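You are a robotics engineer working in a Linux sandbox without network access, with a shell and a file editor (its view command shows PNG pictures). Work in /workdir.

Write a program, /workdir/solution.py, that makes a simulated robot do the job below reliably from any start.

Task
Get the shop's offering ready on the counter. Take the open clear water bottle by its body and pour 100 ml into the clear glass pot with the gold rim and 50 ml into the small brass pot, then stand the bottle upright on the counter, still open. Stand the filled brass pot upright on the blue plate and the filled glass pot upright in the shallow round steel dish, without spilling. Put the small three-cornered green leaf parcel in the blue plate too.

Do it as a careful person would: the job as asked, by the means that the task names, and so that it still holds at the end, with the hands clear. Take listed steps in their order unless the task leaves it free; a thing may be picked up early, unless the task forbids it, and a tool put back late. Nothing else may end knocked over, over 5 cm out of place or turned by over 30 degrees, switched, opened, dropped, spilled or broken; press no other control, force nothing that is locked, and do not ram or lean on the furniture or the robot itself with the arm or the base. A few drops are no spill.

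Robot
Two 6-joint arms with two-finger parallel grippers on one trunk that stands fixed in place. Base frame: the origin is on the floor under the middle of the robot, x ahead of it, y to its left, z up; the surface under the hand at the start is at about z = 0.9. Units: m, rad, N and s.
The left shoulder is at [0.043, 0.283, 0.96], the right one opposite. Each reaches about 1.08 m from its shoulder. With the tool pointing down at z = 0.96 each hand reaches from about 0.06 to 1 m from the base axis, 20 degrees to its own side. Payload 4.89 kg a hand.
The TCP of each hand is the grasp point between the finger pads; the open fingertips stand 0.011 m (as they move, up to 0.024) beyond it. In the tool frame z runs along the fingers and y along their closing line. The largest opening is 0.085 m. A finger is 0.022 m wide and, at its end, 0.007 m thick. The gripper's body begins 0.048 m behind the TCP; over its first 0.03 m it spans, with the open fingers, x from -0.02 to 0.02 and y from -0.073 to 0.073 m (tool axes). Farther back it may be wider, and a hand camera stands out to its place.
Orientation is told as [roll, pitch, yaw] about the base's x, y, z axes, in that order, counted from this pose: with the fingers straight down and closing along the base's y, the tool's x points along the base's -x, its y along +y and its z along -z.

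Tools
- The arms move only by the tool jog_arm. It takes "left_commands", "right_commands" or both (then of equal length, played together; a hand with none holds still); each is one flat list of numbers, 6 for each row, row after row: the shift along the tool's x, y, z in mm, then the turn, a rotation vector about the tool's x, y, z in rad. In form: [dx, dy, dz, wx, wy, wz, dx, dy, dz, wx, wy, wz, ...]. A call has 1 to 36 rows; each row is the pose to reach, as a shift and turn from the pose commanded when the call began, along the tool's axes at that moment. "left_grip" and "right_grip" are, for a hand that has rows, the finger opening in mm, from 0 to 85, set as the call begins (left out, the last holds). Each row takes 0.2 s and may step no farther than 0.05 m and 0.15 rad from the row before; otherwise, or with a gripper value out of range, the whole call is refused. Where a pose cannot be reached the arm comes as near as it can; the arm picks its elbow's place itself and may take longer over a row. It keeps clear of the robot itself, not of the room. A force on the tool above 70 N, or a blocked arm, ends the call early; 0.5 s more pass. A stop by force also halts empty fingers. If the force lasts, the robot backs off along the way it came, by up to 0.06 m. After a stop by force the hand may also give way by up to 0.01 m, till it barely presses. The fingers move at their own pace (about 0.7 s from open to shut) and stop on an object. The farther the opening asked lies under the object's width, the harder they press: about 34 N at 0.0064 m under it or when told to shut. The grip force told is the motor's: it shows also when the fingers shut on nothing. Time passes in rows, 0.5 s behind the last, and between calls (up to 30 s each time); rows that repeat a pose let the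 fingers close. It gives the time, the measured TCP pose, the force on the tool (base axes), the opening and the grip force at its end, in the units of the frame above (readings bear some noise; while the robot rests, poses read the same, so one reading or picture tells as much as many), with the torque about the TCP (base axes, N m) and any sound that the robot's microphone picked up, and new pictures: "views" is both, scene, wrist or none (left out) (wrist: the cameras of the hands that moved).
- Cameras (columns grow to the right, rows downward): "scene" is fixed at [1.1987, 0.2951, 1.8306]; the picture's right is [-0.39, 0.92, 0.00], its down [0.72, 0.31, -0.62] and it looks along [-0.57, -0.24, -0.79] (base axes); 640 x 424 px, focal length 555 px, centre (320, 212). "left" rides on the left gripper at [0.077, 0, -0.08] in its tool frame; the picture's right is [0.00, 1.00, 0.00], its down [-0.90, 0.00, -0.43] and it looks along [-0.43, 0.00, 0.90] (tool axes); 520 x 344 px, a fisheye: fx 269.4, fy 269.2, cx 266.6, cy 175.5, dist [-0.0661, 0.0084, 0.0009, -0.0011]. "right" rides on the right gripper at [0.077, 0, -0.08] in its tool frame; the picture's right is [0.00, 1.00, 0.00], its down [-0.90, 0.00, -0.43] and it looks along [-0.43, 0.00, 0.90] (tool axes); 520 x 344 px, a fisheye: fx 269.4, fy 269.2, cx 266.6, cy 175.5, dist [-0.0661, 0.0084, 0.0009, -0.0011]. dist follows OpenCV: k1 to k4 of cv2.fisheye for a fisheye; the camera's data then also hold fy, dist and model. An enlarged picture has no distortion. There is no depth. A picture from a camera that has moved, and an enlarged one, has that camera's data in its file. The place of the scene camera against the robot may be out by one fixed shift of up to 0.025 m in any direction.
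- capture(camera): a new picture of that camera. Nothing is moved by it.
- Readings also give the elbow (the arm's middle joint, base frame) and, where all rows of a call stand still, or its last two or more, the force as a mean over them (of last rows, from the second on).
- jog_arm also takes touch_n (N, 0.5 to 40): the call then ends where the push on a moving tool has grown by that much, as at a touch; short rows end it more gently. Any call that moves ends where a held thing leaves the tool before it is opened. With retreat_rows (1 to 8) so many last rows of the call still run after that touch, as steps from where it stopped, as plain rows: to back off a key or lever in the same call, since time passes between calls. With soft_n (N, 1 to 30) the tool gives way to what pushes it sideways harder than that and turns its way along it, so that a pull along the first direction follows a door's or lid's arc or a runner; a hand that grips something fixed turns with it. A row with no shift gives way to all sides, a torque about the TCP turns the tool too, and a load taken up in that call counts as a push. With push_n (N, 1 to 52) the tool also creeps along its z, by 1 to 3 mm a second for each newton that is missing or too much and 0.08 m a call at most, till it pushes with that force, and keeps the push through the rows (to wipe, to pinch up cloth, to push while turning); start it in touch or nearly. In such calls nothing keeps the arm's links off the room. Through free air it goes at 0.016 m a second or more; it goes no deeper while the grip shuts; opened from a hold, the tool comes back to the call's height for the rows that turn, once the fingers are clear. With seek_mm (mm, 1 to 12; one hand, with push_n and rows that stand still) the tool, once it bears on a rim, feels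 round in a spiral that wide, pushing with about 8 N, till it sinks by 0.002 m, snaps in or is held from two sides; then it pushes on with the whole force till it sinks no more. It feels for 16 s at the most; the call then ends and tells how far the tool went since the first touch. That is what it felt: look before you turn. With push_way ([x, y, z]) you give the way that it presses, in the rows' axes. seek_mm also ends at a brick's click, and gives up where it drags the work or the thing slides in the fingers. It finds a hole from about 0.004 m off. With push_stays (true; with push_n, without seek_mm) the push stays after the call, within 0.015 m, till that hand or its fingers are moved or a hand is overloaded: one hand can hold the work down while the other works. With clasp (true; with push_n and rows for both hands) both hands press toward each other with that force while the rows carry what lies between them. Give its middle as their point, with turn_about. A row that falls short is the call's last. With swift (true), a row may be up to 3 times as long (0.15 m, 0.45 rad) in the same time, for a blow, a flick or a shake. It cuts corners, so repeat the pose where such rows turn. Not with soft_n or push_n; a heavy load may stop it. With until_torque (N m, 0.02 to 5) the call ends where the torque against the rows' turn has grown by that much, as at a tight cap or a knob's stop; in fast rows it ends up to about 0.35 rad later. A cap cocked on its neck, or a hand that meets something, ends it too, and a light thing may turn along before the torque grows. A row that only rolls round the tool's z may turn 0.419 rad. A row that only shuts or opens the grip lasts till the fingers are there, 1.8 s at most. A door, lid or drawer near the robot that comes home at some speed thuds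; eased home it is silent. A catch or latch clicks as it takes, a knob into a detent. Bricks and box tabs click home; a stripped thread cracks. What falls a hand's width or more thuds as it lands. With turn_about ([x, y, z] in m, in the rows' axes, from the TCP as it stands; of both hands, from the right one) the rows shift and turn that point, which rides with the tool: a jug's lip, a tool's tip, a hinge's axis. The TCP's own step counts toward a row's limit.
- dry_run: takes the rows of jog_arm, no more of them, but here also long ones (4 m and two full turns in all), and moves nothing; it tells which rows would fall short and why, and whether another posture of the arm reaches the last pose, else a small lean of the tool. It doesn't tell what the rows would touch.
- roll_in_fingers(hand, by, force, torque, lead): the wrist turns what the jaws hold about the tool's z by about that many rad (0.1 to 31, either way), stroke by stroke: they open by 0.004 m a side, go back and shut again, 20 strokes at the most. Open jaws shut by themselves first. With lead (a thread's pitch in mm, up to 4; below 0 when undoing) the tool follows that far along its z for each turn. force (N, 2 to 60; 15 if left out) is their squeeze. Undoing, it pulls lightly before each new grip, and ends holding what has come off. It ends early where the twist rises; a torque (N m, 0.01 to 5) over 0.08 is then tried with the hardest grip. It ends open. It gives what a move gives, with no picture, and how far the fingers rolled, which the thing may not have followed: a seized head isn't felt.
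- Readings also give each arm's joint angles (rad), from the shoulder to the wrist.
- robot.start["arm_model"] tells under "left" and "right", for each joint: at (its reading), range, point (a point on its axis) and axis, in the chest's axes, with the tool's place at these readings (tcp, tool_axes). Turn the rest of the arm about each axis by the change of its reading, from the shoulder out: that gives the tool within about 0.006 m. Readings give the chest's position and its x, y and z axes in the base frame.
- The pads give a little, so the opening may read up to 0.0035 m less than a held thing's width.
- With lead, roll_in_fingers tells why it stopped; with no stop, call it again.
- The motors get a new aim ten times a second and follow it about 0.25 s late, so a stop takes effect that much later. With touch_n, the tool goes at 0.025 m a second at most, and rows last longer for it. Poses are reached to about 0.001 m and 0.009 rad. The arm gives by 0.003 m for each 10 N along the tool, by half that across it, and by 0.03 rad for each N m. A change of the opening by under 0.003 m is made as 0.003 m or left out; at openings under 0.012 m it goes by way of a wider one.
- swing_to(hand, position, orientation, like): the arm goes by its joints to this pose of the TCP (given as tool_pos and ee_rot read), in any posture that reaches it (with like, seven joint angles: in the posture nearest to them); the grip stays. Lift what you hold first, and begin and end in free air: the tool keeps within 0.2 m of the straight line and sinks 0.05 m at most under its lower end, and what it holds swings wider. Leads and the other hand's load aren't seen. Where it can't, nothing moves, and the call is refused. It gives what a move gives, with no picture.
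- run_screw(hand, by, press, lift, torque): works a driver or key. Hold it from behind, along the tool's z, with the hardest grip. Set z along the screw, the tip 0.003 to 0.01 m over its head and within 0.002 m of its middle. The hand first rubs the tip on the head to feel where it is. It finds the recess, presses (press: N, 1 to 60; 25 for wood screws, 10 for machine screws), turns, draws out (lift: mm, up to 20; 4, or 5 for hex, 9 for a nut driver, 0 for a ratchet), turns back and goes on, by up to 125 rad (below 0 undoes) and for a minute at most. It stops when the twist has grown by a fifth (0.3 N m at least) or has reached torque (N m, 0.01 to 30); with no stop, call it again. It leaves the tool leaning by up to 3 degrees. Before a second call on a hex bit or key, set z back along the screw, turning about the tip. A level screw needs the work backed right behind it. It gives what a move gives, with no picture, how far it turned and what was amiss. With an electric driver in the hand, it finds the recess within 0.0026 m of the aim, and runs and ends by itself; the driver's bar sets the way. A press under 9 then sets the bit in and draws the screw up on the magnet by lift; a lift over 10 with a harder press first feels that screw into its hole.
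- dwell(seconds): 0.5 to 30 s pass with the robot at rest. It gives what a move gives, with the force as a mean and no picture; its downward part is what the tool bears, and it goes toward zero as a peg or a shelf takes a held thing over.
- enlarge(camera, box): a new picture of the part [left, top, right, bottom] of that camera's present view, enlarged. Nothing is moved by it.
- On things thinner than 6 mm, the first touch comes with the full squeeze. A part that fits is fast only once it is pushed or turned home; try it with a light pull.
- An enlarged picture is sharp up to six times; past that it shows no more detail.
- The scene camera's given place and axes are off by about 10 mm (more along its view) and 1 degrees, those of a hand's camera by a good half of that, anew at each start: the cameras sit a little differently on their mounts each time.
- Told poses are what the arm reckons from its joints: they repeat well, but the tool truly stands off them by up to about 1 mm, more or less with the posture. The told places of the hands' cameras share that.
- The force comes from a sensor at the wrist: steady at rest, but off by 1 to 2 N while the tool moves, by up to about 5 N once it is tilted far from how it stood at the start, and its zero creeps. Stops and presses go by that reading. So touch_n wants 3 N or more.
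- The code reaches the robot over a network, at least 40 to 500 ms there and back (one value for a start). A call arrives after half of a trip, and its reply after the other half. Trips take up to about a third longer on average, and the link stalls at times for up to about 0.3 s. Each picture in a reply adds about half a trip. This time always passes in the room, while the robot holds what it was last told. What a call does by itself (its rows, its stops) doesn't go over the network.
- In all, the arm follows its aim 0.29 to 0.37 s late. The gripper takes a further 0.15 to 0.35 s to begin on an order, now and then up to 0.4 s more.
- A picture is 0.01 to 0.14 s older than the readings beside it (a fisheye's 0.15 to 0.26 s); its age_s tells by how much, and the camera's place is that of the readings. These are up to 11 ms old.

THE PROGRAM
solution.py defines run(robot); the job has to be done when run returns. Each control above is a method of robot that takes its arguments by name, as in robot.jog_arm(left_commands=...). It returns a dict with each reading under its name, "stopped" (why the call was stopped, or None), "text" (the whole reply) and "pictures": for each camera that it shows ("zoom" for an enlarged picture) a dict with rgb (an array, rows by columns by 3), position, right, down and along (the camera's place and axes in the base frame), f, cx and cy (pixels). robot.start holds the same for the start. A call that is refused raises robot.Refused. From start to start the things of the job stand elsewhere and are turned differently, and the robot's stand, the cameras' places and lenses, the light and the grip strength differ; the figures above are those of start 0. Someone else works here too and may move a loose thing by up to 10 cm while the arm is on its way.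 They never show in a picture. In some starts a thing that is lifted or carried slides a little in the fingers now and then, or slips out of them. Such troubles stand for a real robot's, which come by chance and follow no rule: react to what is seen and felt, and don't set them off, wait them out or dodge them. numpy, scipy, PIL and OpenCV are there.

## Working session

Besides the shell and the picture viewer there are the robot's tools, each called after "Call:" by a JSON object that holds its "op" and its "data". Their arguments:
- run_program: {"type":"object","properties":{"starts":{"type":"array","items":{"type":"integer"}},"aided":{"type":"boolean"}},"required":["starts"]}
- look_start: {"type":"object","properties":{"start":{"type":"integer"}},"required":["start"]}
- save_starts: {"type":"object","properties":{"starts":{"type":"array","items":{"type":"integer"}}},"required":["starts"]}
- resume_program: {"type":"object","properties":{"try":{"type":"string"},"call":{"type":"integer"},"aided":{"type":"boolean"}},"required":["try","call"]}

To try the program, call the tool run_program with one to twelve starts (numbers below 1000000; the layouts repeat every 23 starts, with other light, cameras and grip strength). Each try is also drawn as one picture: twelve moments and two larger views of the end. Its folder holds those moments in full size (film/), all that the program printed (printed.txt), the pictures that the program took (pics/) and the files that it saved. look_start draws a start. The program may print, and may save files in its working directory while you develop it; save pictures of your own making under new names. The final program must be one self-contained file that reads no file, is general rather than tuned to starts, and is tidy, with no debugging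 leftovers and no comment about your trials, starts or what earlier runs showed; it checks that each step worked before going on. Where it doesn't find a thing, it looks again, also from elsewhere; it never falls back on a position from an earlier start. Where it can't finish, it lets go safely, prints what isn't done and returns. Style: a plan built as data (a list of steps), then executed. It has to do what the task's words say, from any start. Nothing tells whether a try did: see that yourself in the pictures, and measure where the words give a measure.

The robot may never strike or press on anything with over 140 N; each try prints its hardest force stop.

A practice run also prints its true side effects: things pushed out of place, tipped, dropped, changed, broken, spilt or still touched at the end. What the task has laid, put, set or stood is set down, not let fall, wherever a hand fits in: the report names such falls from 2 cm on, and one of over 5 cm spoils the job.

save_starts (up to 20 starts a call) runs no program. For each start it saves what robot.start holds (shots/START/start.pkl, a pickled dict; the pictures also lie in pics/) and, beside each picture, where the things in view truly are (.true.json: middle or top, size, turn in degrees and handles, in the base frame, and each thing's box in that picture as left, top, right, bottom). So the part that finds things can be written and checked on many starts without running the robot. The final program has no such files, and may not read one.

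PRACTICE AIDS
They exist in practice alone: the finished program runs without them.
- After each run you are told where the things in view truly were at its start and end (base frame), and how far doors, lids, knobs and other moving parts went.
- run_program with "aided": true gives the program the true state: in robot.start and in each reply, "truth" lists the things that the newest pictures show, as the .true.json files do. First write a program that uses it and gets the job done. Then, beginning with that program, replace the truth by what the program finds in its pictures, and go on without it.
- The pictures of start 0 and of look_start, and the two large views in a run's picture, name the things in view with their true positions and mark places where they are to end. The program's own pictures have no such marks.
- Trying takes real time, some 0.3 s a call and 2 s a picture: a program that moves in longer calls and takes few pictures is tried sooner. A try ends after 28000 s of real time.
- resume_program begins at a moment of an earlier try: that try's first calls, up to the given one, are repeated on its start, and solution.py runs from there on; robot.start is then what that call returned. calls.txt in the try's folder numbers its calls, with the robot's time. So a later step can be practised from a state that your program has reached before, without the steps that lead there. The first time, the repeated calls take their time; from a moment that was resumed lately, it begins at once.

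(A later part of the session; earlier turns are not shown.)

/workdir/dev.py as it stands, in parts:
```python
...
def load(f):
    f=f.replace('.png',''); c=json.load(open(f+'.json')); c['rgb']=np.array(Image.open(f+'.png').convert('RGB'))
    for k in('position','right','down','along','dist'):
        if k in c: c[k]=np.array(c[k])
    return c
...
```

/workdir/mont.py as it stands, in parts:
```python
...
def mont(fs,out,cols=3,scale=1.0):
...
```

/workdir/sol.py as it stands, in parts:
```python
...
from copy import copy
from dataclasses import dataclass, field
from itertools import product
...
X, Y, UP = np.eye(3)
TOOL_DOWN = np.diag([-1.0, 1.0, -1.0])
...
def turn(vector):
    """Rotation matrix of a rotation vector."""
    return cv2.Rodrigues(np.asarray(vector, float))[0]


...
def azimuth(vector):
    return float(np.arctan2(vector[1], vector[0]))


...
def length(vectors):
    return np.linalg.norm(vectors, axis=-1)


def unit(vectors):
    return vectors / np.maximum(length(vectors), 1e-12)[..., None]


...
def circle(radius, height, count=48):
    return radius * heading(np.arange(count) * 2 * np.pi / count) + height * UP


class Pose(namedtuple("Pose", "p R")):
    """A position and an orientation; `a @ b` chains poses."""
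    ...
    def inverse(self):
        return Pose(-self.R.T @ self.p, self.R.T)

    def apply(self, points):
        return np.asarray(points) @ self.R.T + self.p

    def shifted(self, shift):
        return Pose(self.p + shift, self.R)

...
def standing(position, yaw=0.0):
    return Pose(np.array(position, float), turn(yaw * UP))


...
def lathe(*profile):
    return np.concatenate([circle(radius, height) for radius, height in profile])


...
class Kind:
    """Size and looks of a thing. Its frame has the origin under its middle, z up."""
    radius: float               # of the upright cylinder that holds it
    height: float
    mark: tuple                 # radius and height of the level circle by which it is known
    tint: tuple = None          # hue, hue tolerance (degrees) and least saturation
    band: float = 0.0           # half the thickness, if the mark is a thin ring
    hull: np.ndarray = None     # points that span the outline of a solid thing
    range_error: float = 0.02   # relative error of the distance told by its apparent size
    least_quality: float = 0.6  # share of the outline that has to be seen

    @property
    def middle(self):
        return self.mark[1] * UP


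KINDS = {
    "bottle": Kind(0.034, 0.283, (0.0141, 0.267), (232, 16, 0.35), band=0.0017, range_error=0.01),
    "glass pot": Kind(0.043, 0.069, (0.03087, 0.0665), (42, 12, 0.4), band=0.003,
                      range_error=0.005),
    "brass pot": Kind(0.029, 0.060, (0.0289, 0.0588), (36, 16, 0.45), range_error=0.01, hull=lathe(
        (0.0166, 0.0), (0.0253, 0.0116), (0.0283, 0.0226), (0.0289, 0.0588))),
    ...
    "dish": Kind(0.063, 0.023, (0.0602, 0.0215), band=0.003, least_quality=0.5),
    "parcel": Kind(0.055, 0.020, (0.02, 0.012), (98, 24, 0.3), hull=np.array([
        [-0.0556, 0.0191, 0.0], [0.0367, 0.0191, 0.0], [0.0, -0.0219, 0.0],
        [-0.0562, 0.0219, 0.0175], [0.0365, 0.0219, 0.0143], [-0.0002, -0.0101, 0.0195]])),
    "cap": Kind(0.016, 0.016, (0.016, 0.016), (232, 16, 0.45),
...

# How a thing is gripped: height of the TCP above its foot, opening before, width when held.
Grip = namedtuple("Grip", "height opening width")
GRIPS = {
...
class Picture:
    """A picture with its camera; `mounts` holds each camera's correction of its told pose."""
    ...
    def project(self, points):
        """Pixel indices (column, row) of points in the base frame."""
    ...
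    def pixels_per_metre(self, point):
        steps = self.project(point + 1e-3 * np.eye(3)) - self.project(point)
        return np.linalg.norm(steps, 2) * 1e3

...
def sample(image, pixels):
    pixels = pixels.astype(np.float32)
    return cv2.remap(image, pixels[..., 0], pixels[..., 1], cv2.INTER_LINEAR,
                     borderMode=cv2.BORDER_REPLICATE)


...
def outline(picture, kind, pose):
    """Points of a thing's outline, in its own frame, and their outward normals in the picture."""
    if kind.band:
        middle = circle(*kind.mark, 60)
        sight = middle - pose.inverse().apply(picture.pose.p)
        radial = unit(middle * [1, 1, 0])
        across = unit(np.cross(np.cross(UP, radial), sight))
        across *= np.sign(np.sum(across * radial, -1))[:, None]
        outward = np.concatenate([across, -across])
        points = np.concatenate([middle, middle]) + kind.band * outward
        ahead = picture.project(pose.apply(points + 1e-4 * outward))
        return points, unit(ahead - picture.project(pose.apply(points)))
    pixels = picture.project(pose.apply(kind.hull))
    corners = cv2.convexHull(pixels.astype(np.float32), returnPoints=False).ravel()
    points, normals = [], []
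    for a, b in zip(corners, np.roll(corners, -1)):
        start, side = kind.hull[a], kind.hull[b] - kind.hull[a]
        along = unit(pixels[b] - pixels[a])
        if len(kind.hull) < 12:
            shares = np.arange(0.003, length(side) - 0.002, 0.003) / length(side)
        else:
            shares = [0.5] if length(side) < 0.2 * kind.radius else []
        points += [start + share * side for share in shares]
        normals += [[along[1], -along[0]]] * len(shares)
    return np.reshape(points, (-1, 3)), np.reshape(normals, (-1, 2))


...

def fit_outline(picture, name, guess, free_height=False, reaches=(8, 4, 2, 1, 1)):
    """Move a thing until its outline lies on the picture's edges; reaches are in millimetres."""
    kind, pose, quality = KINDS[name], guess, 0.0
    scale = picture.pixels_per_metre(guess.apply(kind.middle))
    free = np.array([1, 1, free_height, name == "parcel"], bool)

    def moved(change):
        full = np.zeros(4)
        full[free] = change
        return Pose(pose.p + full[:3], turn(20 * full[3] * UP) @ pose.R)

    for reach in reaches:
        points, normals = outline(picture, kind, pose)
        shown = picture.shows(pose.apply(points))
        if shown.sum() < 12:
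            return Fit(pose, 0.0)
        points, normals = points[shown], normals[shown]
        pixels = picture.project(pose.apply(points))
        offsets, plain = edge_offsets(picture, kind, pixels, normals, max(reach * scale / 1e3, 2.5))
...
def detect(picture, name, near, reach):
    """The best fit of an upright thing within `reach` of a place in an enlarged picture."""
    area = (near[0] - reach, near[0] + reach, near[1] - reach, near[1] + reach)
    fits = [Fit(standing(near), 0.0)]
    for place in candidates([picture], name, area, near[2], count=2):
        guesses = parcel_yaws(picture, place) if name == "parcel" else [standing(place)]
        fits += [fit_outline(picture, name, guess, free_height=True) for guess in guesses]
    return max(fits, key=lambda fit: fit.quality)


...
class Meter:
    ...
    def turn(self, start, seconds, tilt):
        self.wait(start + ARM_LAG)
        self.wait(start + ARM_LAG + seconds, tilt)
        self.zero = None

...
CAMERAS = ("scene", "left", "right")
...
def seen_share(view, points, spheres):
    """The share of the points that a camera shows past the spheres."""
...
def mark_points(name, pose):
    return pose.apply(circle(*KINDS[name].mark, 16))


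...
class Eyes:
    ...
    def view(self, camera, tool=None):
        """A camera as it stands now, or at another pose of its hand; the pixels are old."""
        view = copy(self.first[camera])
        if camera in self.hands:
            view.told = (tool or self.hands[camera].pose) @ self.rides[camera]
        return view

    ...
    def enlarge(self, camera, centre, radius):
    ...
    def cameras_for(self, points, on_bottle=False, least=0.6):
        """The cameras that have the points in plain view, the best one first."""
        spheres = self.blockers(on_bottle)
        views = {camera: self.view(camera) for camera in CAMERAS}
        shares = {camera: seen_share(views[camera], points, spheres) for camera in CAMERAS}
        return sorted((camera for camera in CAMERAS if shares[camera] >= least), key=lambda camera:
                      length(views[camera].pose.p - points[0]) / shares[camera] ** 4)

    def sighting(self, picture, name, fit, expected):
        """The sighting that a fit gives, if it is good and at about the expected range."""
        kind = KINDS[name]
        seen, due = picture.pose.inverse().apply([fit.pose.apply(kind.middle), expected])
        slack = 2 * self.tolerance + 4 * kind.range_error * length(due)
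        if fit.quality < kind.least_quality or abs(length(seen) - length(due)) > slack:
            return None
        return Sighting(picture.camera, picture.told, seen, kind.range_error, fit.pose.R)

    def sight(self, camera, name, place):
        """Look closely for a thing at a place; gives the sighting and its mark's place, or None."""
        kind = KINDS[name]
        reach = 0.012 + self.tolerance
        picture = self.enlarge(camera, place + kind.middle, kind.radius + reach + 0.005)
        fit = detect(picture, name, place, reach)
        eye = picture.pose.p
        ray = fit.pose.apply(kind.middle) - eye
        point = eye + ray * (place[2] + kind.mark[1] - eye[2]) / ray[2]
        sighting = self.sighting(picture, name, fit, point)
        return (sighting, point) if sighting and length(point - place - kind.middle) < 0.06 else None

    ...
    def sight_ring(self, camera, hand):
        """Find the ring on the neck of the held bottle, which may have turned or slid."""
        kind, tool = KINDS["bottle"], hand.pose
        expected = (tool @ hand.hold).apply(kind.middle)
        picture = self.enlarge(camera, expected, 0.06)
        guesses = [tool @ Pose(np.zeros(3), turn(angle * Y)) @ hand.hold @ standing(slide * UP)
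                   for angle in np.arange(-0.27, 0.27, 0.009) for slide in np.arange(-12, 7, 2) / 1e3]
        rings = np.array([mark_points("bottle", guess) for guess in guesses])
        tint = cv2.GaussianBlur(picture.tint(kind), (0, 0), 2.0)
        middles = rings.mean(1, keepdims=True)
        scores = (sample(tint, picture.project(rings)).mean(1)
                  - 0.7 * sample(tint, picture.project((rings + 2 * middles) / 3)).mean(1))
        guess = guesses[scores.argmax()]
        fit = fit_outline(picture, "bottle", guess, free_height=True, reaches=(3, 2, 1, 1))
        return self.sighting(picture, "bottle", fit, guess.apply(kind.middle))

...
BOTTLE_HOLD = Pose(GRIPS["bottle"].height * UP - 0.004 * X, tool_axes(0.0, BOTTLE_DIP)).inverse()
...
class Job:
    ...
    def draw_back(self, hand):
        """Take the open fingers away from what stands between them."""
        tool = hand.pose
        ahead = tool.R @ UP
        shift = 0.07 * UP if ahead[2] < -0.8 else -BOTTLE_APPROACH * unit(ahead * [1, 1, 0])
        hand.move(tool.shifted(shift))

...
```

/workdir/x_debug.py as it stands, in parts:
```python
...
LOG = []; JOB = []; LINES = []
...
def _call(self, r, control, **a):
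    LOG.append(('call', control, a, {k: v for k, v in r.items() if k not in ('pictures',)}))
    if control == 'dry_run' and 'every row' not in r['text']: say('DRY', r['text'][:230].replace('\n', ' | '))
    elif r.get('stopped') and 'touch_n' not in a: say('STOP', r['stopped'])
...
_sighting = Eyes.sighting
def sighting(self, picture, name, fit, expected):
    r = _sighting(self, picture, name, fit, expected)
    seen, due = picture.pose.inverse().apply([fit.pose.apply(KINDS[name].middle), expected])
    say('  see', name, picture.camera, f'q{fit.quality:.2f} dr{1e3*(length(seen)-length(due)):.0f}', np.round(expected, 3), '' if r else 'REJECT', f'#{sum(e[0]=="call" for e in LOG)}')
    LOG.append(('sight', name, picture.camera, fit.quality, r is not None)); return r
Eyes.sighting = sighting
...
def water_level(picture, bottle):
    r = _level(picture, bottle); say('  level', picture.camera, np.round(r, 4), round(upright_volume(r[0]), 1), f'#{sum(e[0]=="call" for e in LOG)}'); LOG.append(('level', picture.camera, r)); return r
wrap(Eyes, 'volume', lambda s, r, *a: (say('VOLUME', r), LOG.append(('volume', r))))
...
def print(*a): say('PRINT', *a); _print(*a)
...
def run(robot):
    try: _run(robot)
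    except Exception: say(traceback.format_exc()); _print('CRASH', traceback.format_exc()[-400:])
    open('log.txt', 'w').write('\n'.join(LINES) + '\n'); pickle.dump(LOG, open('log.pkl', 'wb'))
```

```bash
cd /workdir; cat runs/009_start23/log.txt | head -150; ls runs/009_start23 runs/009_start23/pics | head -60
```

```text
   0.0 STEP find the things
   3.8   route left [0.53 0.24 1.34] (1, np.float64(1.34))
   5.7   route right [ 0.53 -0.24  1.34] (1, np.float64(1.34))
   7.7   see bottle left q0.97 dr9 [0.647 0.054 1.167]  #10
   7.7   see bottle right q0.93 dr-7 [0.645 0.059 1.167]  #11
   7.7   see bottle scene q0.95 dr-16 [0.645 0.053 1.167]  #12
   7.7   at bottle err [-0.5  1.7]
   7.7   see glass pot right q1.00 dr0 [ 0.681 -0.222  0.966]  #13
   7.7   see glass pot left q0.90 dr3 [ 0.68  -0.221  0.966]  #14
   7.7   see glass pot scene q0.99 dr-5 [ 0.69  -0.223  0.967]  #15
   7.7   at glass pot err [-0.3  0.4]
   7.7   see brass pot left q0.90 dr4 [0.74  0.186 0.959]  #16
   7.7   see brass pot scene q0.96 dr-6 [0.742 0.184 0.959]  #17
   7.7   at brass pot err [ 1.  -0.1]
   7.7   see plate left q1.00 dr3 [0.716 0.421 0.926]  #18
   7.7   see plate right q1.00 dr6 [0.71  0.418 0.926]  #19
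   7.7   see plate scene q0.92 dr-2 [0.716 0.421 0.926]  #20
   7.7   at plate err [1.6 1.4]
   7.7   see dish right q0.91 dr8 [ 0.667 -0.384  0.922]  #21
   7.7   see dish left q0.61 dr9 [ 0.668 -0.383  0.922]  #22
   7.7   see dish scene q0.42 dr24 [ 0.667 -0.399  0.922] REJECT #23
   7.7   at dish err [-0.7  2.6]
   7.7   see parcel left q0.78 dr24 [0.527 0.251 0.912]  #24
   7.7   see parcel right q0.86 dr158 [0.53  0.253 0.912] REJECT #25
   7.7   see parcel scene q0.91 dr146 [0.531 0.252 0.912]  #26
   7.7   see cap right q1.00 dr11 [ 0.77  -0.049  0.916]  #27
   7.7   see cap scene q1.00 dr20 [ 0.77  -0.05   0.916]  #28
   7.7 SEARCH ['bottle', 'glass pot', 'brass pot', 'plate', 'dish', 'parcel', 'cap'] missing []
   7.7   route left [0.6  0.42 1.29] (1, np.float64(1.29))
  22.7   route right [ 0.6  -0.42  1.29] (1, np.float64(1.29))
  27.4   see bottle left q1.00 dr14 [0.649 0.056 1.167]  #33
  27.4   see bottle scene q0.97 dr-9 [0.648 0.052 1.167]  #34
  27.4   at bottle err [2.2 1.6]
  27.4   see glass pot right q0.97 dr-2 [ 0.683 -0.222  0.967]  #35
  27.4   see glass pot scene q0.68 dr-2 [ 0.684 -0.223  0.966]  #36
  27.4   at glass pot err [ 0.3 -0.6]
  27.4   see brass pot left q0.75 dr0 [0.742 0.187 0.959]  #37
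  27.4   see brass pot right q0.90 dr15 [0.741 0.186 0.959]  #38
  27.4   see brass pot scene q0.98 dr-8 [0.741 0.186 0.959]  #39
  27.4   at brass pot err [1.5 0. ]
  27.4   see plate left q1.00 dr2 [0.717 0.422 0.926]  #40
  27.4   see plate scene q0.88 dr-8 [0.715 0.422 0.926]  #41
  27.4   see plate right q0.56 dr-3 [0.716 0.421 0.926]  #42
  27.4   at plate err [ 2.4 -0.3]
  27.4   see dish right q0.80 dr5 [ 0.667 -0.389  0.922]  #43
  27.4   see dish scene q0.44 dr25 [ 0.667 -0.403  0.922] REJECT #44
  27.4   at dish err [-0.6 -0.7]
  27.4   see parcel left q0.96 dr0 [0.53  0.249 0.912]  #45
  27.4   see parcel right q0.74 dr364 [0.527 0.255 0.912] REJECT #46
  27.4   see parcel scene q0.88 dr146 [0.531 0.251 0.912]  #47
  27.4   see cap right q1.00 dr13 [ 0.771 -0.05   0.916]  #48
  27.4   see cap left q1.00 dr14 [ 0.77  -0.05   0.916]  #49
  27.4   see cap scene q1.00 dr19 [ 0.771 -0.051  0.916]  #50
  27.4 STEP pour 100 ml into the glass pot
  27.4   see bottle left q1.00 dr4 [0.648 0.05  1.167]  #51
  27.4   see bottle scene q0.97 dr-9 [0.648 0.051 1.167]  #52
  27.4   at bottle err [1.6 0.2]
  27.4   level left [0.179  0.5559] 569.4 #53
  27.4   level right [0.1776 0.5794] 564.9 #54
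  27.4   level scene [0.1782 0.6291] 566.8 #55
  27.4 VOLUME 566.9268029296597
  27.4   route right [ 0.4  -0.42  1.3 ] (1, np.float64(1.3))
  42.3   route left [0.57 0.09 1.01] (1, np.float64(1.01))
  46.5   see bottle right q0.64 dr-2 [0.651 0.052 1.167]  #61
  46.5   see bottle scene q0.97 dr-9 [0.648 0.051 1.167]  #62
  46.5   at bottle err [1.7 0.1]
  52.4 SEIZED left bottle 0.0629 26.9
  52.4   see glass pot left q0.00 dr0 [ 0.684 -0.224  0.966] REJECT #66
  52.4   see glass pot scene q0.97 dr-2 [ 0.684 -0.224  0.966]  #67
  52.4   at glass pot err [ 0.6 -0.8]
  52.4   see glass pot left q0.00 dr0 [ 0.684 -0.224  0.966] REJECT #68
  52.4   see glass pot scene q0.97 dr-2 [ 0.684 -0.224  0.966]  #69
  52.4   at glass pot err [ 0.6 -0.8]
  52.4   see brass pot scene q0.98 dr-7 [0.741 0.185 0.959]  #70
  52.4   at brass pot err [ 1.5 -0.2]
  52.4   see dish left q0.53 dr-37 [ 0.668 -0.38   0.922]  #71
  52.4   at dish err [ 0.4 -0.6]
  52.4   see parcel right q0.97 dr12 [0.53  0.248 0.912]  #72
  52.4   see cap scene q1.00 dr20 [ 0.771 -0.051  0.916]  #73
  52.4   at cap err [ 0.9 -0.7]
  52.4   route right [ 0.58 -0.1   1.28] (1, np.float64(1.284))
  59.7   see glass pot left q0.00 dr0 [ 0.684 -0.224  0.966] REJECT #76
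  59.7   see glass pot right q1.00 dr-1 [ 0.684 -0.224  0.966]  #77
  59.7   see glass pot scene q0.97 dr-2 [ 0.684 -0.224  0.966]  #78
  59.7   at glass pot err [ 1.  -0.9]
  59.7   route left [ 0.56 -0.29  1.02] (4, np.float64(1.024))
  67.6   see glass pot left q0.00 dr0 [ 0.684 -0.224  0.966] REJECT #85
  67.6   see glass pot right q1.00 dr-1 [ 0.684 -0.224  0.966]  #86
  67.6   see glass pot scene q0.97 dr-2 [ 0.684 -0.224  0.966]  #87
  67.6   at glass pot err [ 1.  -0.9]
  67.6 STANCE left glass pot [ 30. -65.] 0.0
  69.5   see bottle right q0.88 dr7 [ 0.562 -0.294  1.18 ]  #89
  69.5   see bottle scene q0.97 dr7 [ 0.562 -0.294  1.18 ]  #90
  69.5   hold turn 0.38 ring [ 1.   0.  -0.2] w 0.0629 err [ 0.5 -0.4 -0.2] 0.1 0
  71.1   level right [0.1792 0.6618] 570.1 #92
  71.1   level scene [0.1786 0.7415] 568.1 #93
  71.1 VOLUME 569.8063598729217
  77.3   see bottle right q0.47 dr50 [ 0.662 -0.242  1.004] REJECT #95
  77.3   see bottle scene q0.34 dr319 [ 0.67  -0.252  0.998] REJECT #96
  83.2 PRINT pour 100 ml into the glass pot: the neck of the held bottle is not to be seen
  83.2   see glass pot left q0.00 dr0 [ 0.684 -0.224  0.966] REJECT #98
  83.2   see glass pot right q1.00 dr-1 [ 0.684 -0.224  0.966]  #99
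  83.2   see glass pot scene q0.97 dr-2 [ 0.684 -0.224  0.966]  #100
  83.2   at glass pot err [ 1.  -0.9]
  83.2   see glass pot left q0.00 dr0 [ 0.684 -0.224  0.966] REJECT #101
  83.2   see glass pot right q1.00 dr-1 [ 0.684 -0.224  0.966]  #102
  83.2   at glass pot err [ 1.  -0.9]
  83.2   see dish scene q0.89 dr5 [ 0.669 -0.389  0.921]  #103
  83.2   at dish err [ 0.6 -0.9]
  83.2   see cap scene q1.00 dr21 [ 0.771 -0.05   0.916]  #104
  83.2   at cap err [ 0.8 -0.5]
  83.2   route right [ 0.53 -0.1   1.28] (1, np.float64(1.284))
  87.2   see glass pot left q0.00 dr0 [ 0.684 -0.224  0.966] REJECT #107
  87.2   see glass pot right q1.00 dr-1 [ 0.684 -0.224  0.966]  #108
  87.2   see glass pot scene q1.00 dr-1 [ 0.684 -0.223  0.966]  #109
  87.2   at glass pot err [ 0.9 -0.7]
  87.2   route left [ 0.55 -0.26  1.02] (3, np.float64(1.024))
  91.2   see glass pot left q0.00 dr0 [ 0.684 -0.224  0.966] REJECT #114
  91.2   see glass pot right q1.00 dr-1 [ 0.684 -0.224  0.966]  #115
  91.2   see glass pot scene q1.00 dr-0 [ 0.684 -0.223  0.966]  #116
  91.2   at glass pot err [ 0.9 -0.7]
  91.2 STANCE left glass pot [ 15. -65.] 0.0
  93.2   see bottle right q0.82 dr13 [ 0.547 -0.257  1.183]  #118
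  93.2   see bottle scene q0.99 dr14 [ 0.549 -0.26   1.183]  #119
  93.2   hold turn 0.36 ring [1.  0.  0.1] w 0.0629 err [ 0.9 -0.3  0.6] 0.3 0
  94.8   level right [0.1792 0.6504] 570.1 #121
  94.8   level scene [0.1778 0.6595] 565.5 #122
  94.8 VOLUME 569.2303170155766
 100.9   see bottle right q0.47 dr125 [ 0.66  -0.234  1.006] REJECT #124
 100.9   see bottle scene q0.62 dr721 [ 0.658 -0.229  1.008] REJECT #125
 106.8 PRINT pour 100 ml into the glass pot: the neck of the held bottle is not to be seen
 106.8   see glass pot left q0.00 dr0 [ 0.684 -0.224  0.966] REJECT #127
 106.8   see glass pot right q1.00 dr-1 [ 0.684 -0.224  0.966]  #128
 106.8   see glass pot scene q1.00 dr-0 [ 0.684 -0.223  0.966]  #129
 106.8   at glass pot err [ 0.9 -0.7]
 106.8   see glass pot left q0.00 dr0 [ 0.684 -0.224  0.966] REJECT #130
 106.8   see glass pot right q1.00 dr-1 [ 0.684 -0.224  0.966]  #131
 106.8   at glass pot err [ 0.9 -0.7]
 106.8   see dish scene q0.91 dr6 [ 0.669 -0.388  0.922]  #132
 106.8   at dish err [ 0.5 -0.8]
 106.8   see cap right q1.00 dr8 [ 0.771 -0.05   0.916]  #133
 106.8   at cap err [ 0.8 -0.4]
 106.8   route right [ 0.57 -0.05  1.24] (1, np.float64(1.236))
 111.0   see glass pot left q0.00 dr0 [ 0.684 -0.224  0.966] REJECT #136
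 111.0   see glass pot right q0.95 dr-1 [ 0.684 -0.223  0.966]  #137
 111.0   see glass pot scene q0.99 dr-1 [ 0.684 -0.223  0.966]  #138
 111.0   at glass pot err [ 0.9 -0.7]
 111.0   route left [ 0.56 -0.29  1.02] (3, np.float64(1.024))
 116.1   see glass pot left q0.00 dr0 [ 0.684 -0.224  0.966] REJECT #144
 116.1   see glass pot right q0.95 dr-1 [ 0.684 -0.224  0.966]  #145
runs/009_start23:
calls.txt
film
film.png
log.pkl
log.txt
pics
printed.txt
solution.py

runs/009_start23/pics:
000_left.json
000_left.png
000_right.json
000_right.png
000_scene.json
000_scene.png
008_scene.json
008_scene.png
009_left.json
009_left.png
010_right.json
010_right.png
011_zoom.json
011_zoom.png
012_zoom.json
012_zoom.png
013_zoom.json
013_zoom.png
014_zoom.json
014_zoom.png
015_zoom.json
015_zoom.png
016_zoom.json
016_zoom.png
017_zoom.json
017_zoom.png
018_zoom.json
018_zoom.png
019_zoom.json
019_zoom.png
021_zoom.json
021_zoom.png
022_zoom.json
022_zoom.png
023_zoom.json
023_zoom.png
024_zoom.json
024_zoom.png
025_zoom.json
025_zoom.png
026_zoom.json
026_zoom.png
027_zoom.json
027_zoom.png
028_zoom.json
028_zoom.png
029_zoom.json
029_zoom.png
030_zoom.json
```

```bash
cd /workdir; ls runs/009_start23/pics | grep -E "^(08[5-9]|09[0-9]|12[0-6])_.*png"; cat mont.py; cat dev.py; head -12 runs/009_start23/calls.txt
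```

```text
085_zoom.png
086_zoom.png
087_zoom.png
095_zoom.png
096_zoom.png
097_zoom.png
099_zoom.png
120_zoom.png
121_zoom.png
122_zoom.png
import sys
from PIL import Image, ImageDraw
def mont(fs,out,cols=3,scale=1.0):
    ims=[Image.open(f).convert('RGB') if isinstance(f,str) else Image.fromarray(f) for f in fs]
    ims=[i.resize((int(i.width*scale),int(i.height*scale)),Image.LANCZOS) for i in ims]
    w=max(i.width for i in ims); h=max(i.height for i in ims)
    W=Image.new('RGB',(w*min(cols,len(ims)),h*((len(ims)+cols-1)//cols)))
    for k,i in enumerate(ims):
        if isinstance(fs[k],str): ImageDraw.Draw(i).text((3,3),fs[k].replace('runs/','').replace('/pics',''),fill=(255,255,0))
        W.paste(i,((k%cols)*w,(k//cols)*h))
    W.save(out)
if __name__=='__main__': mont(sys.argv[3:],'view/a.png',int(sys.argv[1]),float(sys.argv[2]))
import json,glob,numpy as np,cv2
from PIL import Image
from lib import project,camarr
def load(f):
    f=f.replace('.png',''); c=json.load(open(f+'.json')); c['rgb']=np.array(Image.open(f+'.png').convert('RGB'))
    for k in('position','right','down','along','dist'):
        if k in c: c[k]=np.array(c[k])
    return c
def side(c,xy,z0,z1,hw,s=5000):
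    d=np.array([xy[0],xy[1]])-c['position'][:2]; d/=np.linalg.norm(d); t=np.array([d[1],-d[0],0])
    a=np.arange(-hw,hw,1/s); z=np.arange(z1,z0,-1/s)
    P=np.array([xy[0],xy[1],0.9])+a[None,:,None]*t+z[:,None,None]*np.array([0,0,1.])
    uv=project(c,P).astype(np.float32)-0.5; im=cv2.remap(c['rgb'],uv[...,0],uv[...,1],cv2.INTER_CUBIC)
    for k in range(int(np.ceil(z0*100)),int(z1*100)+1):
        y=int((z1-k/100)*s); cv2.line(im,(0,y),(25,y),(255,0,0),1); cv2.putText(im,str(k*10),(26,y+4),0,0.4,(255,0,0))
        for j in range(-int(hw*100),int(hw*100)+1): cv2.circle(im,(int((j/100+hw)*s),y),1,(255,0,0),-1)
    return im
1 1.9 s jog_arm
2 3.8 s jog_arm
3 4.0 s dry_run
4 5.7 s jog_arm
5 5.8 s dry_run
6 7.7 s jog_arm
7 7.8 s capture
8 8.0 s capture
9 8.2 s capture
10 8.8 s enlarge
11 9.1 s enlarge
12 9.4 s enlarge
```

```bash
cd /workdir; python3 mont.py 3 0.7 runs/009_start23/pics/095_zoom.png runs/009_start23/pics/096_zoom.png runs/009_start23/pics/097_zoom.png; ls runs/009_start23/pics | wc -l; ls runs/009_start23/pics | tail -4; sed -n 88,98p runs/009_start23/calls.txt
```

```text
322
263_zoom.json
263_zoom.png
269_zoom.json
269_zoom.png
88 69.5 s jog_arm
89 69.6 s enlarge
90 69.8 s enlarge
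91 71.1 s jog_arm
92 71.2 s enlarge
93 71.7 s enlarge
94 77.3 s jog_arm
95 77.4 s enlarge
96 77.7 s enlarge
97 83.2 s jog_arm
98 83.3 s enlarge
```

View /workdir/view/a.png

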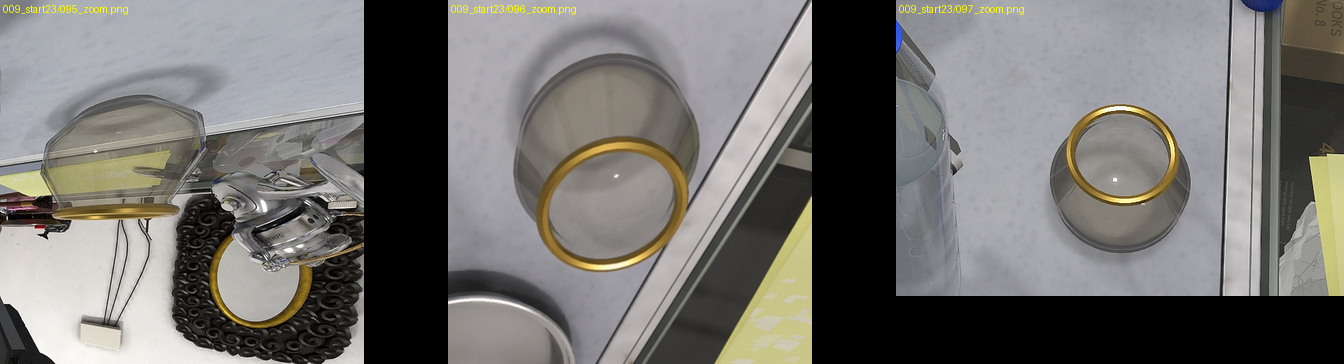

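```bash
cd /workdir; df -h . | tail -1; nproc; free -g | head -2; ls runs/009_start23/pics | grep png | tr '\n' ' '; python3 - <<'E'
import pickle
L=pickle.load(open('runs/009_start23/log.pkl','rb'))
c=[e for e in L if e[0]=='call']
print(len(c)); print(c[94][1:3], c[94][3].keys()); print(c[94][3]['text'][:600]); print(c[95][3]['text'][:300]); print(c[93][3]['text'][:1500])
E
```

```text
/dev/vda        252G  2.9G   79G   4% /
2
               total        used        free      shared  buff/cache   available
Mem:               3           0           3           0           0           3
000_left.png 000_right.png 000_scene.png 008_scene.png 009_left.png 010_right.png 011_zoom.png 012_zoom.png 013_zoom.png 014_zoom.png 015_zoom.png 016_zoom.png 017_zoom.png 018_zoom.png 019_zoom.png 021_zoom.png 022_zoom.png 023_zoom.png 024_zoom.png 025_zoom.png 026_zoom.png 027_zoom.png 028_zoom.png 029_zoom.png 030_zoom.png 037_zoom.png 038_zoom.png 039_zoom.png 040_zoom.png 041_zoom.png 042_zoom.png 043_zoom.png 044_zoom.png 045_zoom.png 046_zoom.png 047_zoom.png 048_zoom.png 049_zoom.png 050_zoom.png 051_zoom.png 052_zoom.png 054_zoom.png 055_zoom.png 056_zoom.png 057_zoom.png 058_zoom.png 059_zoom.png 060_zoom.png 068_zoom.png 069_zoom.png 074_zoom.png 075_zoom.png 076_zoom.png 077_zoom.png 078_zoom.png 079_zoom.png 080_zoom.png 081_zoom.png 085_zoom.png 086_zoom.png 087_zoom.png 095_zoom.png 096_zoom.png 097_zoom.png 099_zoom.png 100_zoom.png 102_zoom.png 103_zoom.png 107_zoom.png 108_zoom.png 111_zoom.png 112_zoom.png 113_zoom.png 114_zoom.png 115_zoom.png 116_zoom.png 117_zoom.png 120_zoom.png 121_zoom.png 122_zoom.png 128_zoom.png 129_zoom.png 130_zoom.png 132_zoom.png 133_zoom.png 135_zoom.png 136_zoom.png 140_zoom.png 141_zoom.png 144_zoom.png 145_zoom.png 146_zoom.png 147_zoom.png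 148_zoom.png 149_zoom.png 150_zoom.png 153_zoom.png 154_zoom.png 155_zoom.png 162_zoom.png 163_zoom.png 164_zoom.png 166_zoom.png 167_zoom.png 170_zoom.png 171_zoom.png 173_zoom.png 174_zoom.png 177_zoom.png 178_zoom.png 179_zoom.png 180_zoom.png 181_zoom.png 182_zoom.png 184_zoom.png 187_zoom.png 188_zoom.png 189_zoom.png 194_zoom.png 195_zoom.png 197_zoom.png 199_zoom.png 200_zoom.png 202_zoom.png 203_zoom.png 206_zoom.png 207_zoom.png 209_zoom.png 210_zoom.png 211_zoom.png 212_zoom.png 213_zoom.png 214_zoom.png 215_zoom.png 219_zoom.png 220_zoom.png 221_zoom.png 227_zoom.png 228_zoom.png 229_zoom.png 232_zoom.png 233_zoom.png 235_zoom.png 236_zoom.png 238_zoom.png 239_zoom.png 242_zoom.png 243_zoom.png 244_zoom.png 245_zoom.png 246_zoom.png 247_scene.png 248_left.png 249_right.png 250_zoom.png 251_zoom.png 252_zoom.png 253_zoom.png 254_zoom.png 263_zoom.png 269_zoom.png 244
('enlarge', {'camera': 'right', 'box': [257, 39, 340, 122]}) dict_keys(['stopped', 'text', '5.01 times; it has an f, cx and cy of its own', 'truth'])
5.01 times; it has an f, cx and cy of its own
5.89 times; it has an f, cx and cy of its own
time: 77.3
left_tool_pos: [0.5268, -0.3103, 0.9728]
left_ee_rot: [-1.08, -0.059, 0.183]
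left_force: [-1.3, 2.0, -5.4]
left_moment: [0.03, -0.14, 0.15]
left_grip_width: 0.0632
left_grip_force: 27.0
left_joint angles: [0.691, 0.792, 0.0, 1.485, 3.253, 0.995, 1.15]
left_elbow: [0.2891, 0.2221, 1.2581]
right_tool_pos: [0.5797, -0.0986, 1.2841]
right_ee_rot: [0.002, -0.62, -1.306]
right_force: [-0.8, -1.5, -0.2]
right_moment: [0.06, -0.12, 0.05]
right_grip_width: 0.0853
right_grip_force: 0.0
right_joint angles: [0.555, 0.482, 0.0, 0.658, 0.941, 2.162, 1.92]
right_elbow: [0.223, -0.3099, 1.337]
left joints allow a turn about the tool's z of: [4.189, -1.92]
chest position: [0.0002, 0.0, 0.96]
chest axes: [[1.0, 0.0, -0.0001], [0.0, 1.0, 0.0001], [0.0001, -0.0001, 1.0]]
```

```bash
cd /workdir; P=runs/009_start23/pics; python3 mont.py 4 0.6 $P/099_zoom.png $P/100_zoom.png $P/107_zoom.png $P/108_zoom.png $P/102_zoom.png $P/103_zoom.png $P/140_zoom.png $P/141_zoom.png
```

```text
(no output)
```

View /workdir/view/a.png

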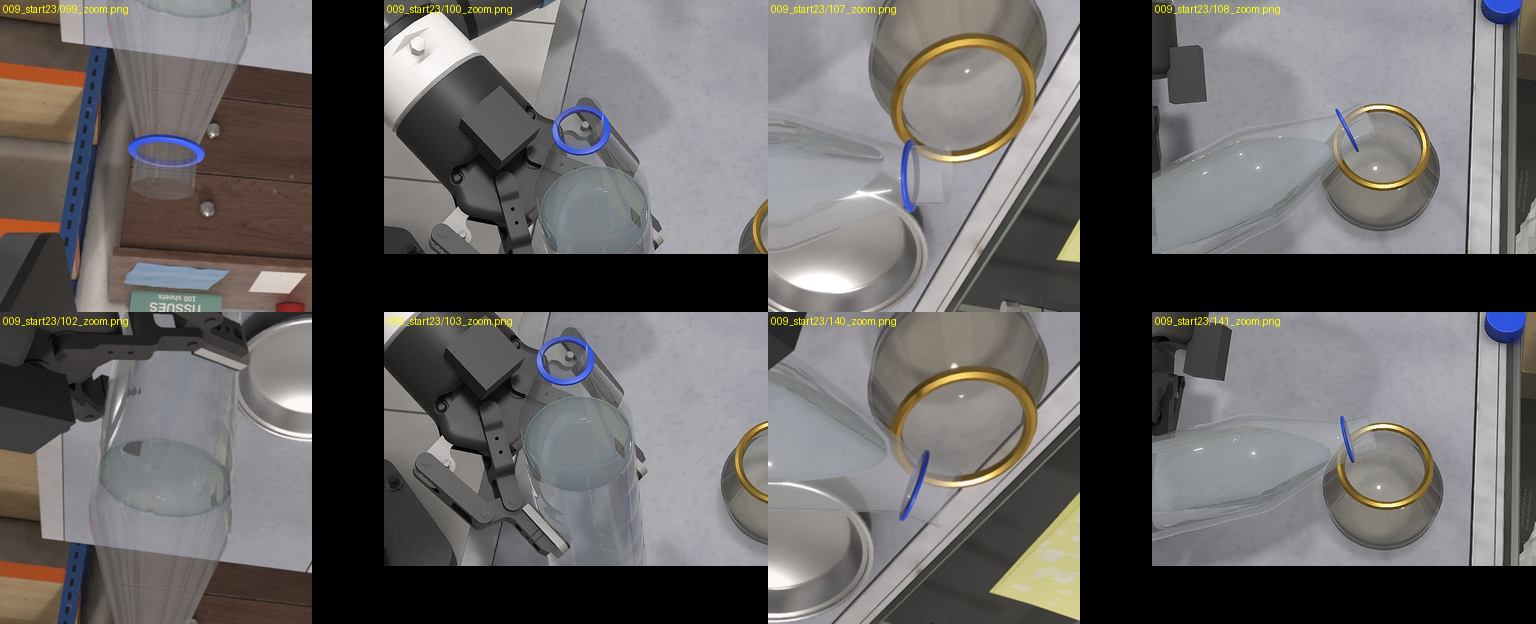

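```bash
cd /workdir; python3 - <<'E'
import re
def sub(f,a,b,n=1):
    s=open(f).read(); assert s.count(a)>=1,(f,a); open(f,'w').write(s.replace(a,b) if n==0 else s.replace(a,b,n))
sub('src/a_head.py','from dataclasses import dataclass, field','from dataclasses import dataclass, field, replace')
sub('src/b_things.py','''    least_quality: float = 0.6  # share of the outline that has to be seen
''','''    least_quality: float = 0.6  # share of the outline that has to be seen
    round: bool = True
''')
sub('src/b_things.py','''    "parcel": Kind(0.055, 0.020, (0.02, 0.012), (98, 24, 0.3), hull=np.array([
        [-0.0556, 0.0191, 0.0], [0.0367, 0.0191, 0.0], [0.0, -0.0219, 0.0],
        [-0.0562, 0.0219, 0.0175], [0.0365, 0.0219, 0.0143], [-0.0002, -0.0101, 0.0195]])),''','''    "parcel": Kind(0.055, 0.020, (0.02, 0.012), (98, 24, 0.3), range_error=1.0, round=False,
                   hull=np.array([[-0.0556, 0.0191, 0.0], [0.0367, 0.0191, 0.0], [0.0, -0.0219, 0.0],
                                  [-0.0562, 0.0219, 0.0175], [0.0365, 0.0219, 0.0143],
                                  [-0.0002, -0.0101, 0.0195]])),''')
sub('src/b_things.py','''
# How a thing is gripped''','''
# The ring on the bottle's neck by its outer outline alone, which shows even when it is edge-on.
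RING = replace(KINDS["bottle"], band=0.0, range_error=1.0, hull=lathe(*(
    (0.0141 + 0.0017 * x, 0.267 + 0.0017 * y) for x, y, _ in circle(1, 0, 12))))

# How a thing is gripped''')
sub('src/c_vision.py','''def fit_outline(picture, name, guess, free_height=False, reaches=(8, 4, 2, 1, 1)):
    """Move a thing until its outline lies on the picture's edges; reaches are in millimetres."""
    kind, pose, quality = KINDS[name], guess, 0.0
    scale = picture.pixels_per_metre(guess.apply(kind.middle))
    free = np.array([1, 1, free_height, name == "parcel"], bool)

    def moved(change):
        full = np.zeros(4)
        full[free] = change
        return Pose(pose.p + full[:3], turn(20 * full[3] * UP) @ pose.R)
''','''def fit_outline(picture, kind, guess, reaches=(8, 4, 2, 1, 1)):
    """Move a thing until its outline lies on the picture's edges; reaches are in millimetres."""
    pose, quality = guess, 0.0
    scale = picture.pixels_per_metre(guess.apply(kind.middle))
    ray = unit(guess.apply(kind.middle) - picture.pose.p)
    aside = unit(np.cross(ray, picture.pose.R @ Y))
    ways = np.array([aside, np.cross(ray, aside), ray])
    free = np.array([True, True, kind.range_error < 0.1, not kind.round])

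    def moved(change):
        full = np.zeros(4)
        full[free] = change
        return Pose(pose.p + full[:3] @ ways, turn(20 * full[3] * UP) @ pose.R)
''')
sub('src/c_vision.py','''        if len(kind.hull) < 12:
            shares = np.arange(0.003, length(side) - 0.002, 0.003) / length(side)
        else:
            shares = [0.5] if length(side) < 0.2 * kind.radius else []''','''        if kind.round:
            shares = [0.5] if length(side) < 0.2 * kind.radius else []
        else:
            shares = np.arange(0.003, length(side) - 0.002, 0.003) / length(side)''')
sub('src/c_vision.py','fit_outline(picture, name, guess, free_height=True) for','fit_outline(picture, KINDS[name], guess) for')
sub('src/f_eyes.py','''    def sighting(self, picture, name, fit, expected):
        """The sighting that a fit gives, if it is good and at about the expected range."""
        kind = KINDS[name]
''','''    def sighting(self, picture, kind, fit, expected):
        """The sighting that a fit gives, if it is good and at about the expected range."""
''')
sub('src/f_eyes.py','self.sighting(picture, name, fit, point)','self.sighting(picture, kind, fit, point)')
sub('src/f_eyes.py','''        kind, tool = KINDS["bottle"], hand.pose
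        expected = (tool @ hand.hold).apply(kind.middle)
        picture = self.enlarge(camera, expected, 0.06)''','''        tool = hand.pose
        picture = self.enlarge(camera, (tool @ hand.hold).apply(RING.middle), 0.06)''')
sub('src/f_eyes.py','''        tint = cv2.GaussianBlur(picture.tint(kind), (0, 0), 2.0)
        middles = rings.mean(1, keepdims=True)
        scores = (sample(tint, picture.project(rings)).mean(1)
                  - 0.7 * sample(tint, picture.project((rings + 2 * middles) / 3)).mean(1))
        guess = guesses[scores.argmax()]
        fit = fit_outline(picture, "bottle", guess, free_height=True, reaches=(3, 2, 1, 1))
        return self.sighting(picture, "bottle", fit, guess.apply(kind.middle))''','''        axes = np.array([guess.R @ UP for guess in guesses])[:, None]
        tint = cv2.GaussianBlur(picture.tint(RING), (0, 0), 2.0)
        on, above, below = (sample(tint, picture.project(rings + off * axes)).mean(1)
                            for off in (0.0, 0.007, -0.007))
        guess = guesses[np.argmax(on - 0.4 * (above + below))]
        fit = fit_outline(picture, RING, guess, reaches=(3, 2, 1, 1))
        return self.sighting(picture, RING, fit, guess.apply(RING.middle))''')
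sub('src/f_eyes.py','''        shares = {camera: seen_share(views[camera], points, spheres) for camera in CAMERAS}
''','''        shares = {camera: seen_share(view, points, spheres) for camera, view in views.items()
                  if unit(view.pose.p - points[0])[2] > (0.1 if on_bottle else 0.35)}
''')
sub('src/f_eyes.py','return sorted((camera for camera in CAMERAS if shares[camera] >= least), key=lambda camera:','return sorted((camera for camera in shares if shares[camera] >= least), key=lambda camera:')
sub('x_debug.py','''def sighting(self, picture, name, fit, expected):
    r = _sighting(self, picture, name, fit, expected)
    seen, due = picture.pose.inverse().apply([fit.pose.apply(KINDS[name].middle), expected])''','''def sighting(self, picture, kind, fit, expected):
    r = _sighting(self, picture, kind, fit, expected); name = next((n for n in KINDS if KINDS[n] is kind), 'ring')
    seen, due = picture.pose.inverse().apply([fit.pose.apply(kind.middle), expected])''')
sub('x_debug.py',"LOG.append(('sight', name, picture.camera, fit.quality, r is not None)); return r","LOG.append(('sight', name, picture.camera, fit.quality, r is not None, tuple(fit.pose), tuple(picture.mounts[picture.camera]))); return r")
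sub('x_debug.py',"    LOG.append(('call', control, a, {k: v for k, v in r.items() if k not in ('pictures',)}))","    LOG.append(('call', control, a, dict(r)))")
sub('x_debug.py',"    open('log.txt', 'w')","""    for e in LOG:
        if e[0] == 'call' and e[3].get('pictures'):
            e[3]['pictures'] = {c: {**d, 'rgb': cv2.imencode('.jpg', np.asarray(d['rgb'])[..., ::-1], [1, 96, cv2.IMWRITE_JPEG_SAMPLING_FACTOR, cv2.IMWRITE_JPEG_SAMPLING_FACTOR_444])[1]} for c, d in e[3]['pictures'].items()}
    open('log.txt', 'w')""")
sub('x_debug.py',"LOG.append(('level', picture.camera, r))","LOG.append(('level', picture.camera, r, tuple(bottle), tuple(picture.mounts[picture.camera])))")
E
sh build.sh; python3 -c "import cv2;print(cv2.__version__, cv2.IMWRITE_JPEG_SAMPLING_FACTOR_444)"; cat t1.py | head -40
cat > t10.py <<'E'
from sol import *
import sol, pickle, dev, mont
L=pickle.load(open('runs/009_start23/log.pkl','rb'))
calls=[e for e in L if e[0]=='call']
ident={c:standing(np.zeros(3)) for c in CAMERAS}
def draw(pic,kind,pose,col=(255,0,0),im=None):
    im=pic.rgb.astype(np.uint8).copy() if im is None else im
    pts,_=outline(pic,kind,pose)
    for u,v in pic.project(pose.apply(pts)): cv2.circle(im,(int(round(u)),int(round(v))),1,col,-1)
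    return im
ims=[]
for f,cam,n in ((99,'right',88),(100,'scene',88),(107,'right',94),(108,'scene',94),(140,'right',123),(141,'scene',123)):
    pic=Picture(cam,dev.load(f'runs/009_start23/pics/{f:03d}_zoom'),ident)
    r=calls[n-1][3]
    tool=Pose(np.array(r['left_tool_pos']),Rotation.from_euler('xyz',r['left_ee_rot']).as_matrix()@TOOL_DOWN)
    b=tool@BOTTLE_HOLD
    best=None
    for dx in np.arange(-.02,.021,.004):
      for dy in np.arange(-.02,.021,.004):
        g=b.shifted(pic.pose.R@[dx,dy,0]); s=sample(cv2.GaussianBlur(pic.tint(RING),(0,0),2),pic.project(mark_points('bottle',g)[None])).mean()
        if best is None or s>best[0]: best=(s,g)
    fit=fit_outline(pic,RING,best[1],(3,2,1,1)); print(f,fit.quality,len(outline(pic,RING,fit.pose)[0]))
    im=draw(pic,RING,fit.pose); u,v=pic.project(fit.pose.apply(RING.middle)).astype(int); ims.append(np.pad(im,((80,80),(80,80),(0,0)))[v:v+160,u:u+160])
for f,cam in ((25,'left'),(26,'right'),(27,'scene'),(48,'left'),(49,'right'),(50,'scene')):
    pic=Picture(cam,dev.load(f'runs/009_start23/pics/{f:03d}_zoom'),ident)
    fit=detect(pic,'parcel',np.array([.53,.25,.9]),.04); print(f,fit.quality,fit.pose.p.round(3),np.degrees(azimuth(fit.pose.R@X)))
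    im=draw(pic,KINDS['parcel'],fit.pose); u,v=pic.project(fit.pose.p).astype(int); h=int(.07*pic.pixels_per_metre(fit.pose.p)); ims.append(cv2.resize(np.pad(im,((h,h),(h,h),(0,0)))[v:v+2*h,u:u+2*h],(160,160),interpolation=cv2.INTER_AREA))
mont.mont(ims,'view/a.png',6,1.5)
E
python3 t10.py
```

```text
4.12.0 1118481
from sol import *
import pickle,glob,sys
from mont import mont
N={'water bottle':'bottle','glass pot':'glass pot','brass pot':'brass pot','blue plate':'plate','parts dish':'dish','leaf parcel':'parcel','bottle cap':'cap'}
def ident(): return {c:standing([0,0,0]) for c in('scene','left','right')}
def draw(pic,name,pose):
    im=pic.rgb.astype(np.uint8).copy(); pts,n=outline(pic,KINDS[name],pose)
    for u,v in pic.project(pose.apply(pts)): cv2.circle(im,(int(round(u*16)),int(round(v*16))),16,(255,0,0),-1,cv2.LINE_AA,4)
    return im
if __name__=='__main__':
  ims=[]
  for f in sorted(glob.glob('runs/006*/log.pkl')):
    l=pickle.load(open(f,'rb')); m=ident(); s=''
    for e in l:
        if not e['name']: continue
        n=N[e['name']]; pic=Picture(e['cam'],e['pic'],m); t=np.array(e['truth'][e['name']]['centre'][:2]+[0.9])
        t0=time.time(); ft=detect(pic,n,t,0.04)
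        s+=f" {e['cam'][0]}{e['tag']}:{n[:2]} {ft.quality:.2f}"
        if f.endswith('start3/log.pkl'): ims.append(draw(pic,n,ft.pose))
    print(f,s)
  mont(ims,'view/a.png',5,0.6)
99 1.0 56
100 1.0 52
107 0.6833333333333333 60
108 0.5166666666666667 60
140 0.5833333333333334 60
141 0.38333333333333336 60
25 0.0 [0.53 0.25 0.9 ] 0.0
26 0.8108108108108109 [0.531 0.249 0.9  ] 124.97246150030858
27 0.6385542168674698 [0.52  0.259 0.898] 126.1569933946311
48 0.0 [0.53 0.25 0.9 ] 0.0
49 0.9615384615384616 [0.53  0.246 0.895] 124.81862500825889
50 0.4675324675324675 [0.514 0.252 0.909] 127.91590240340706
```

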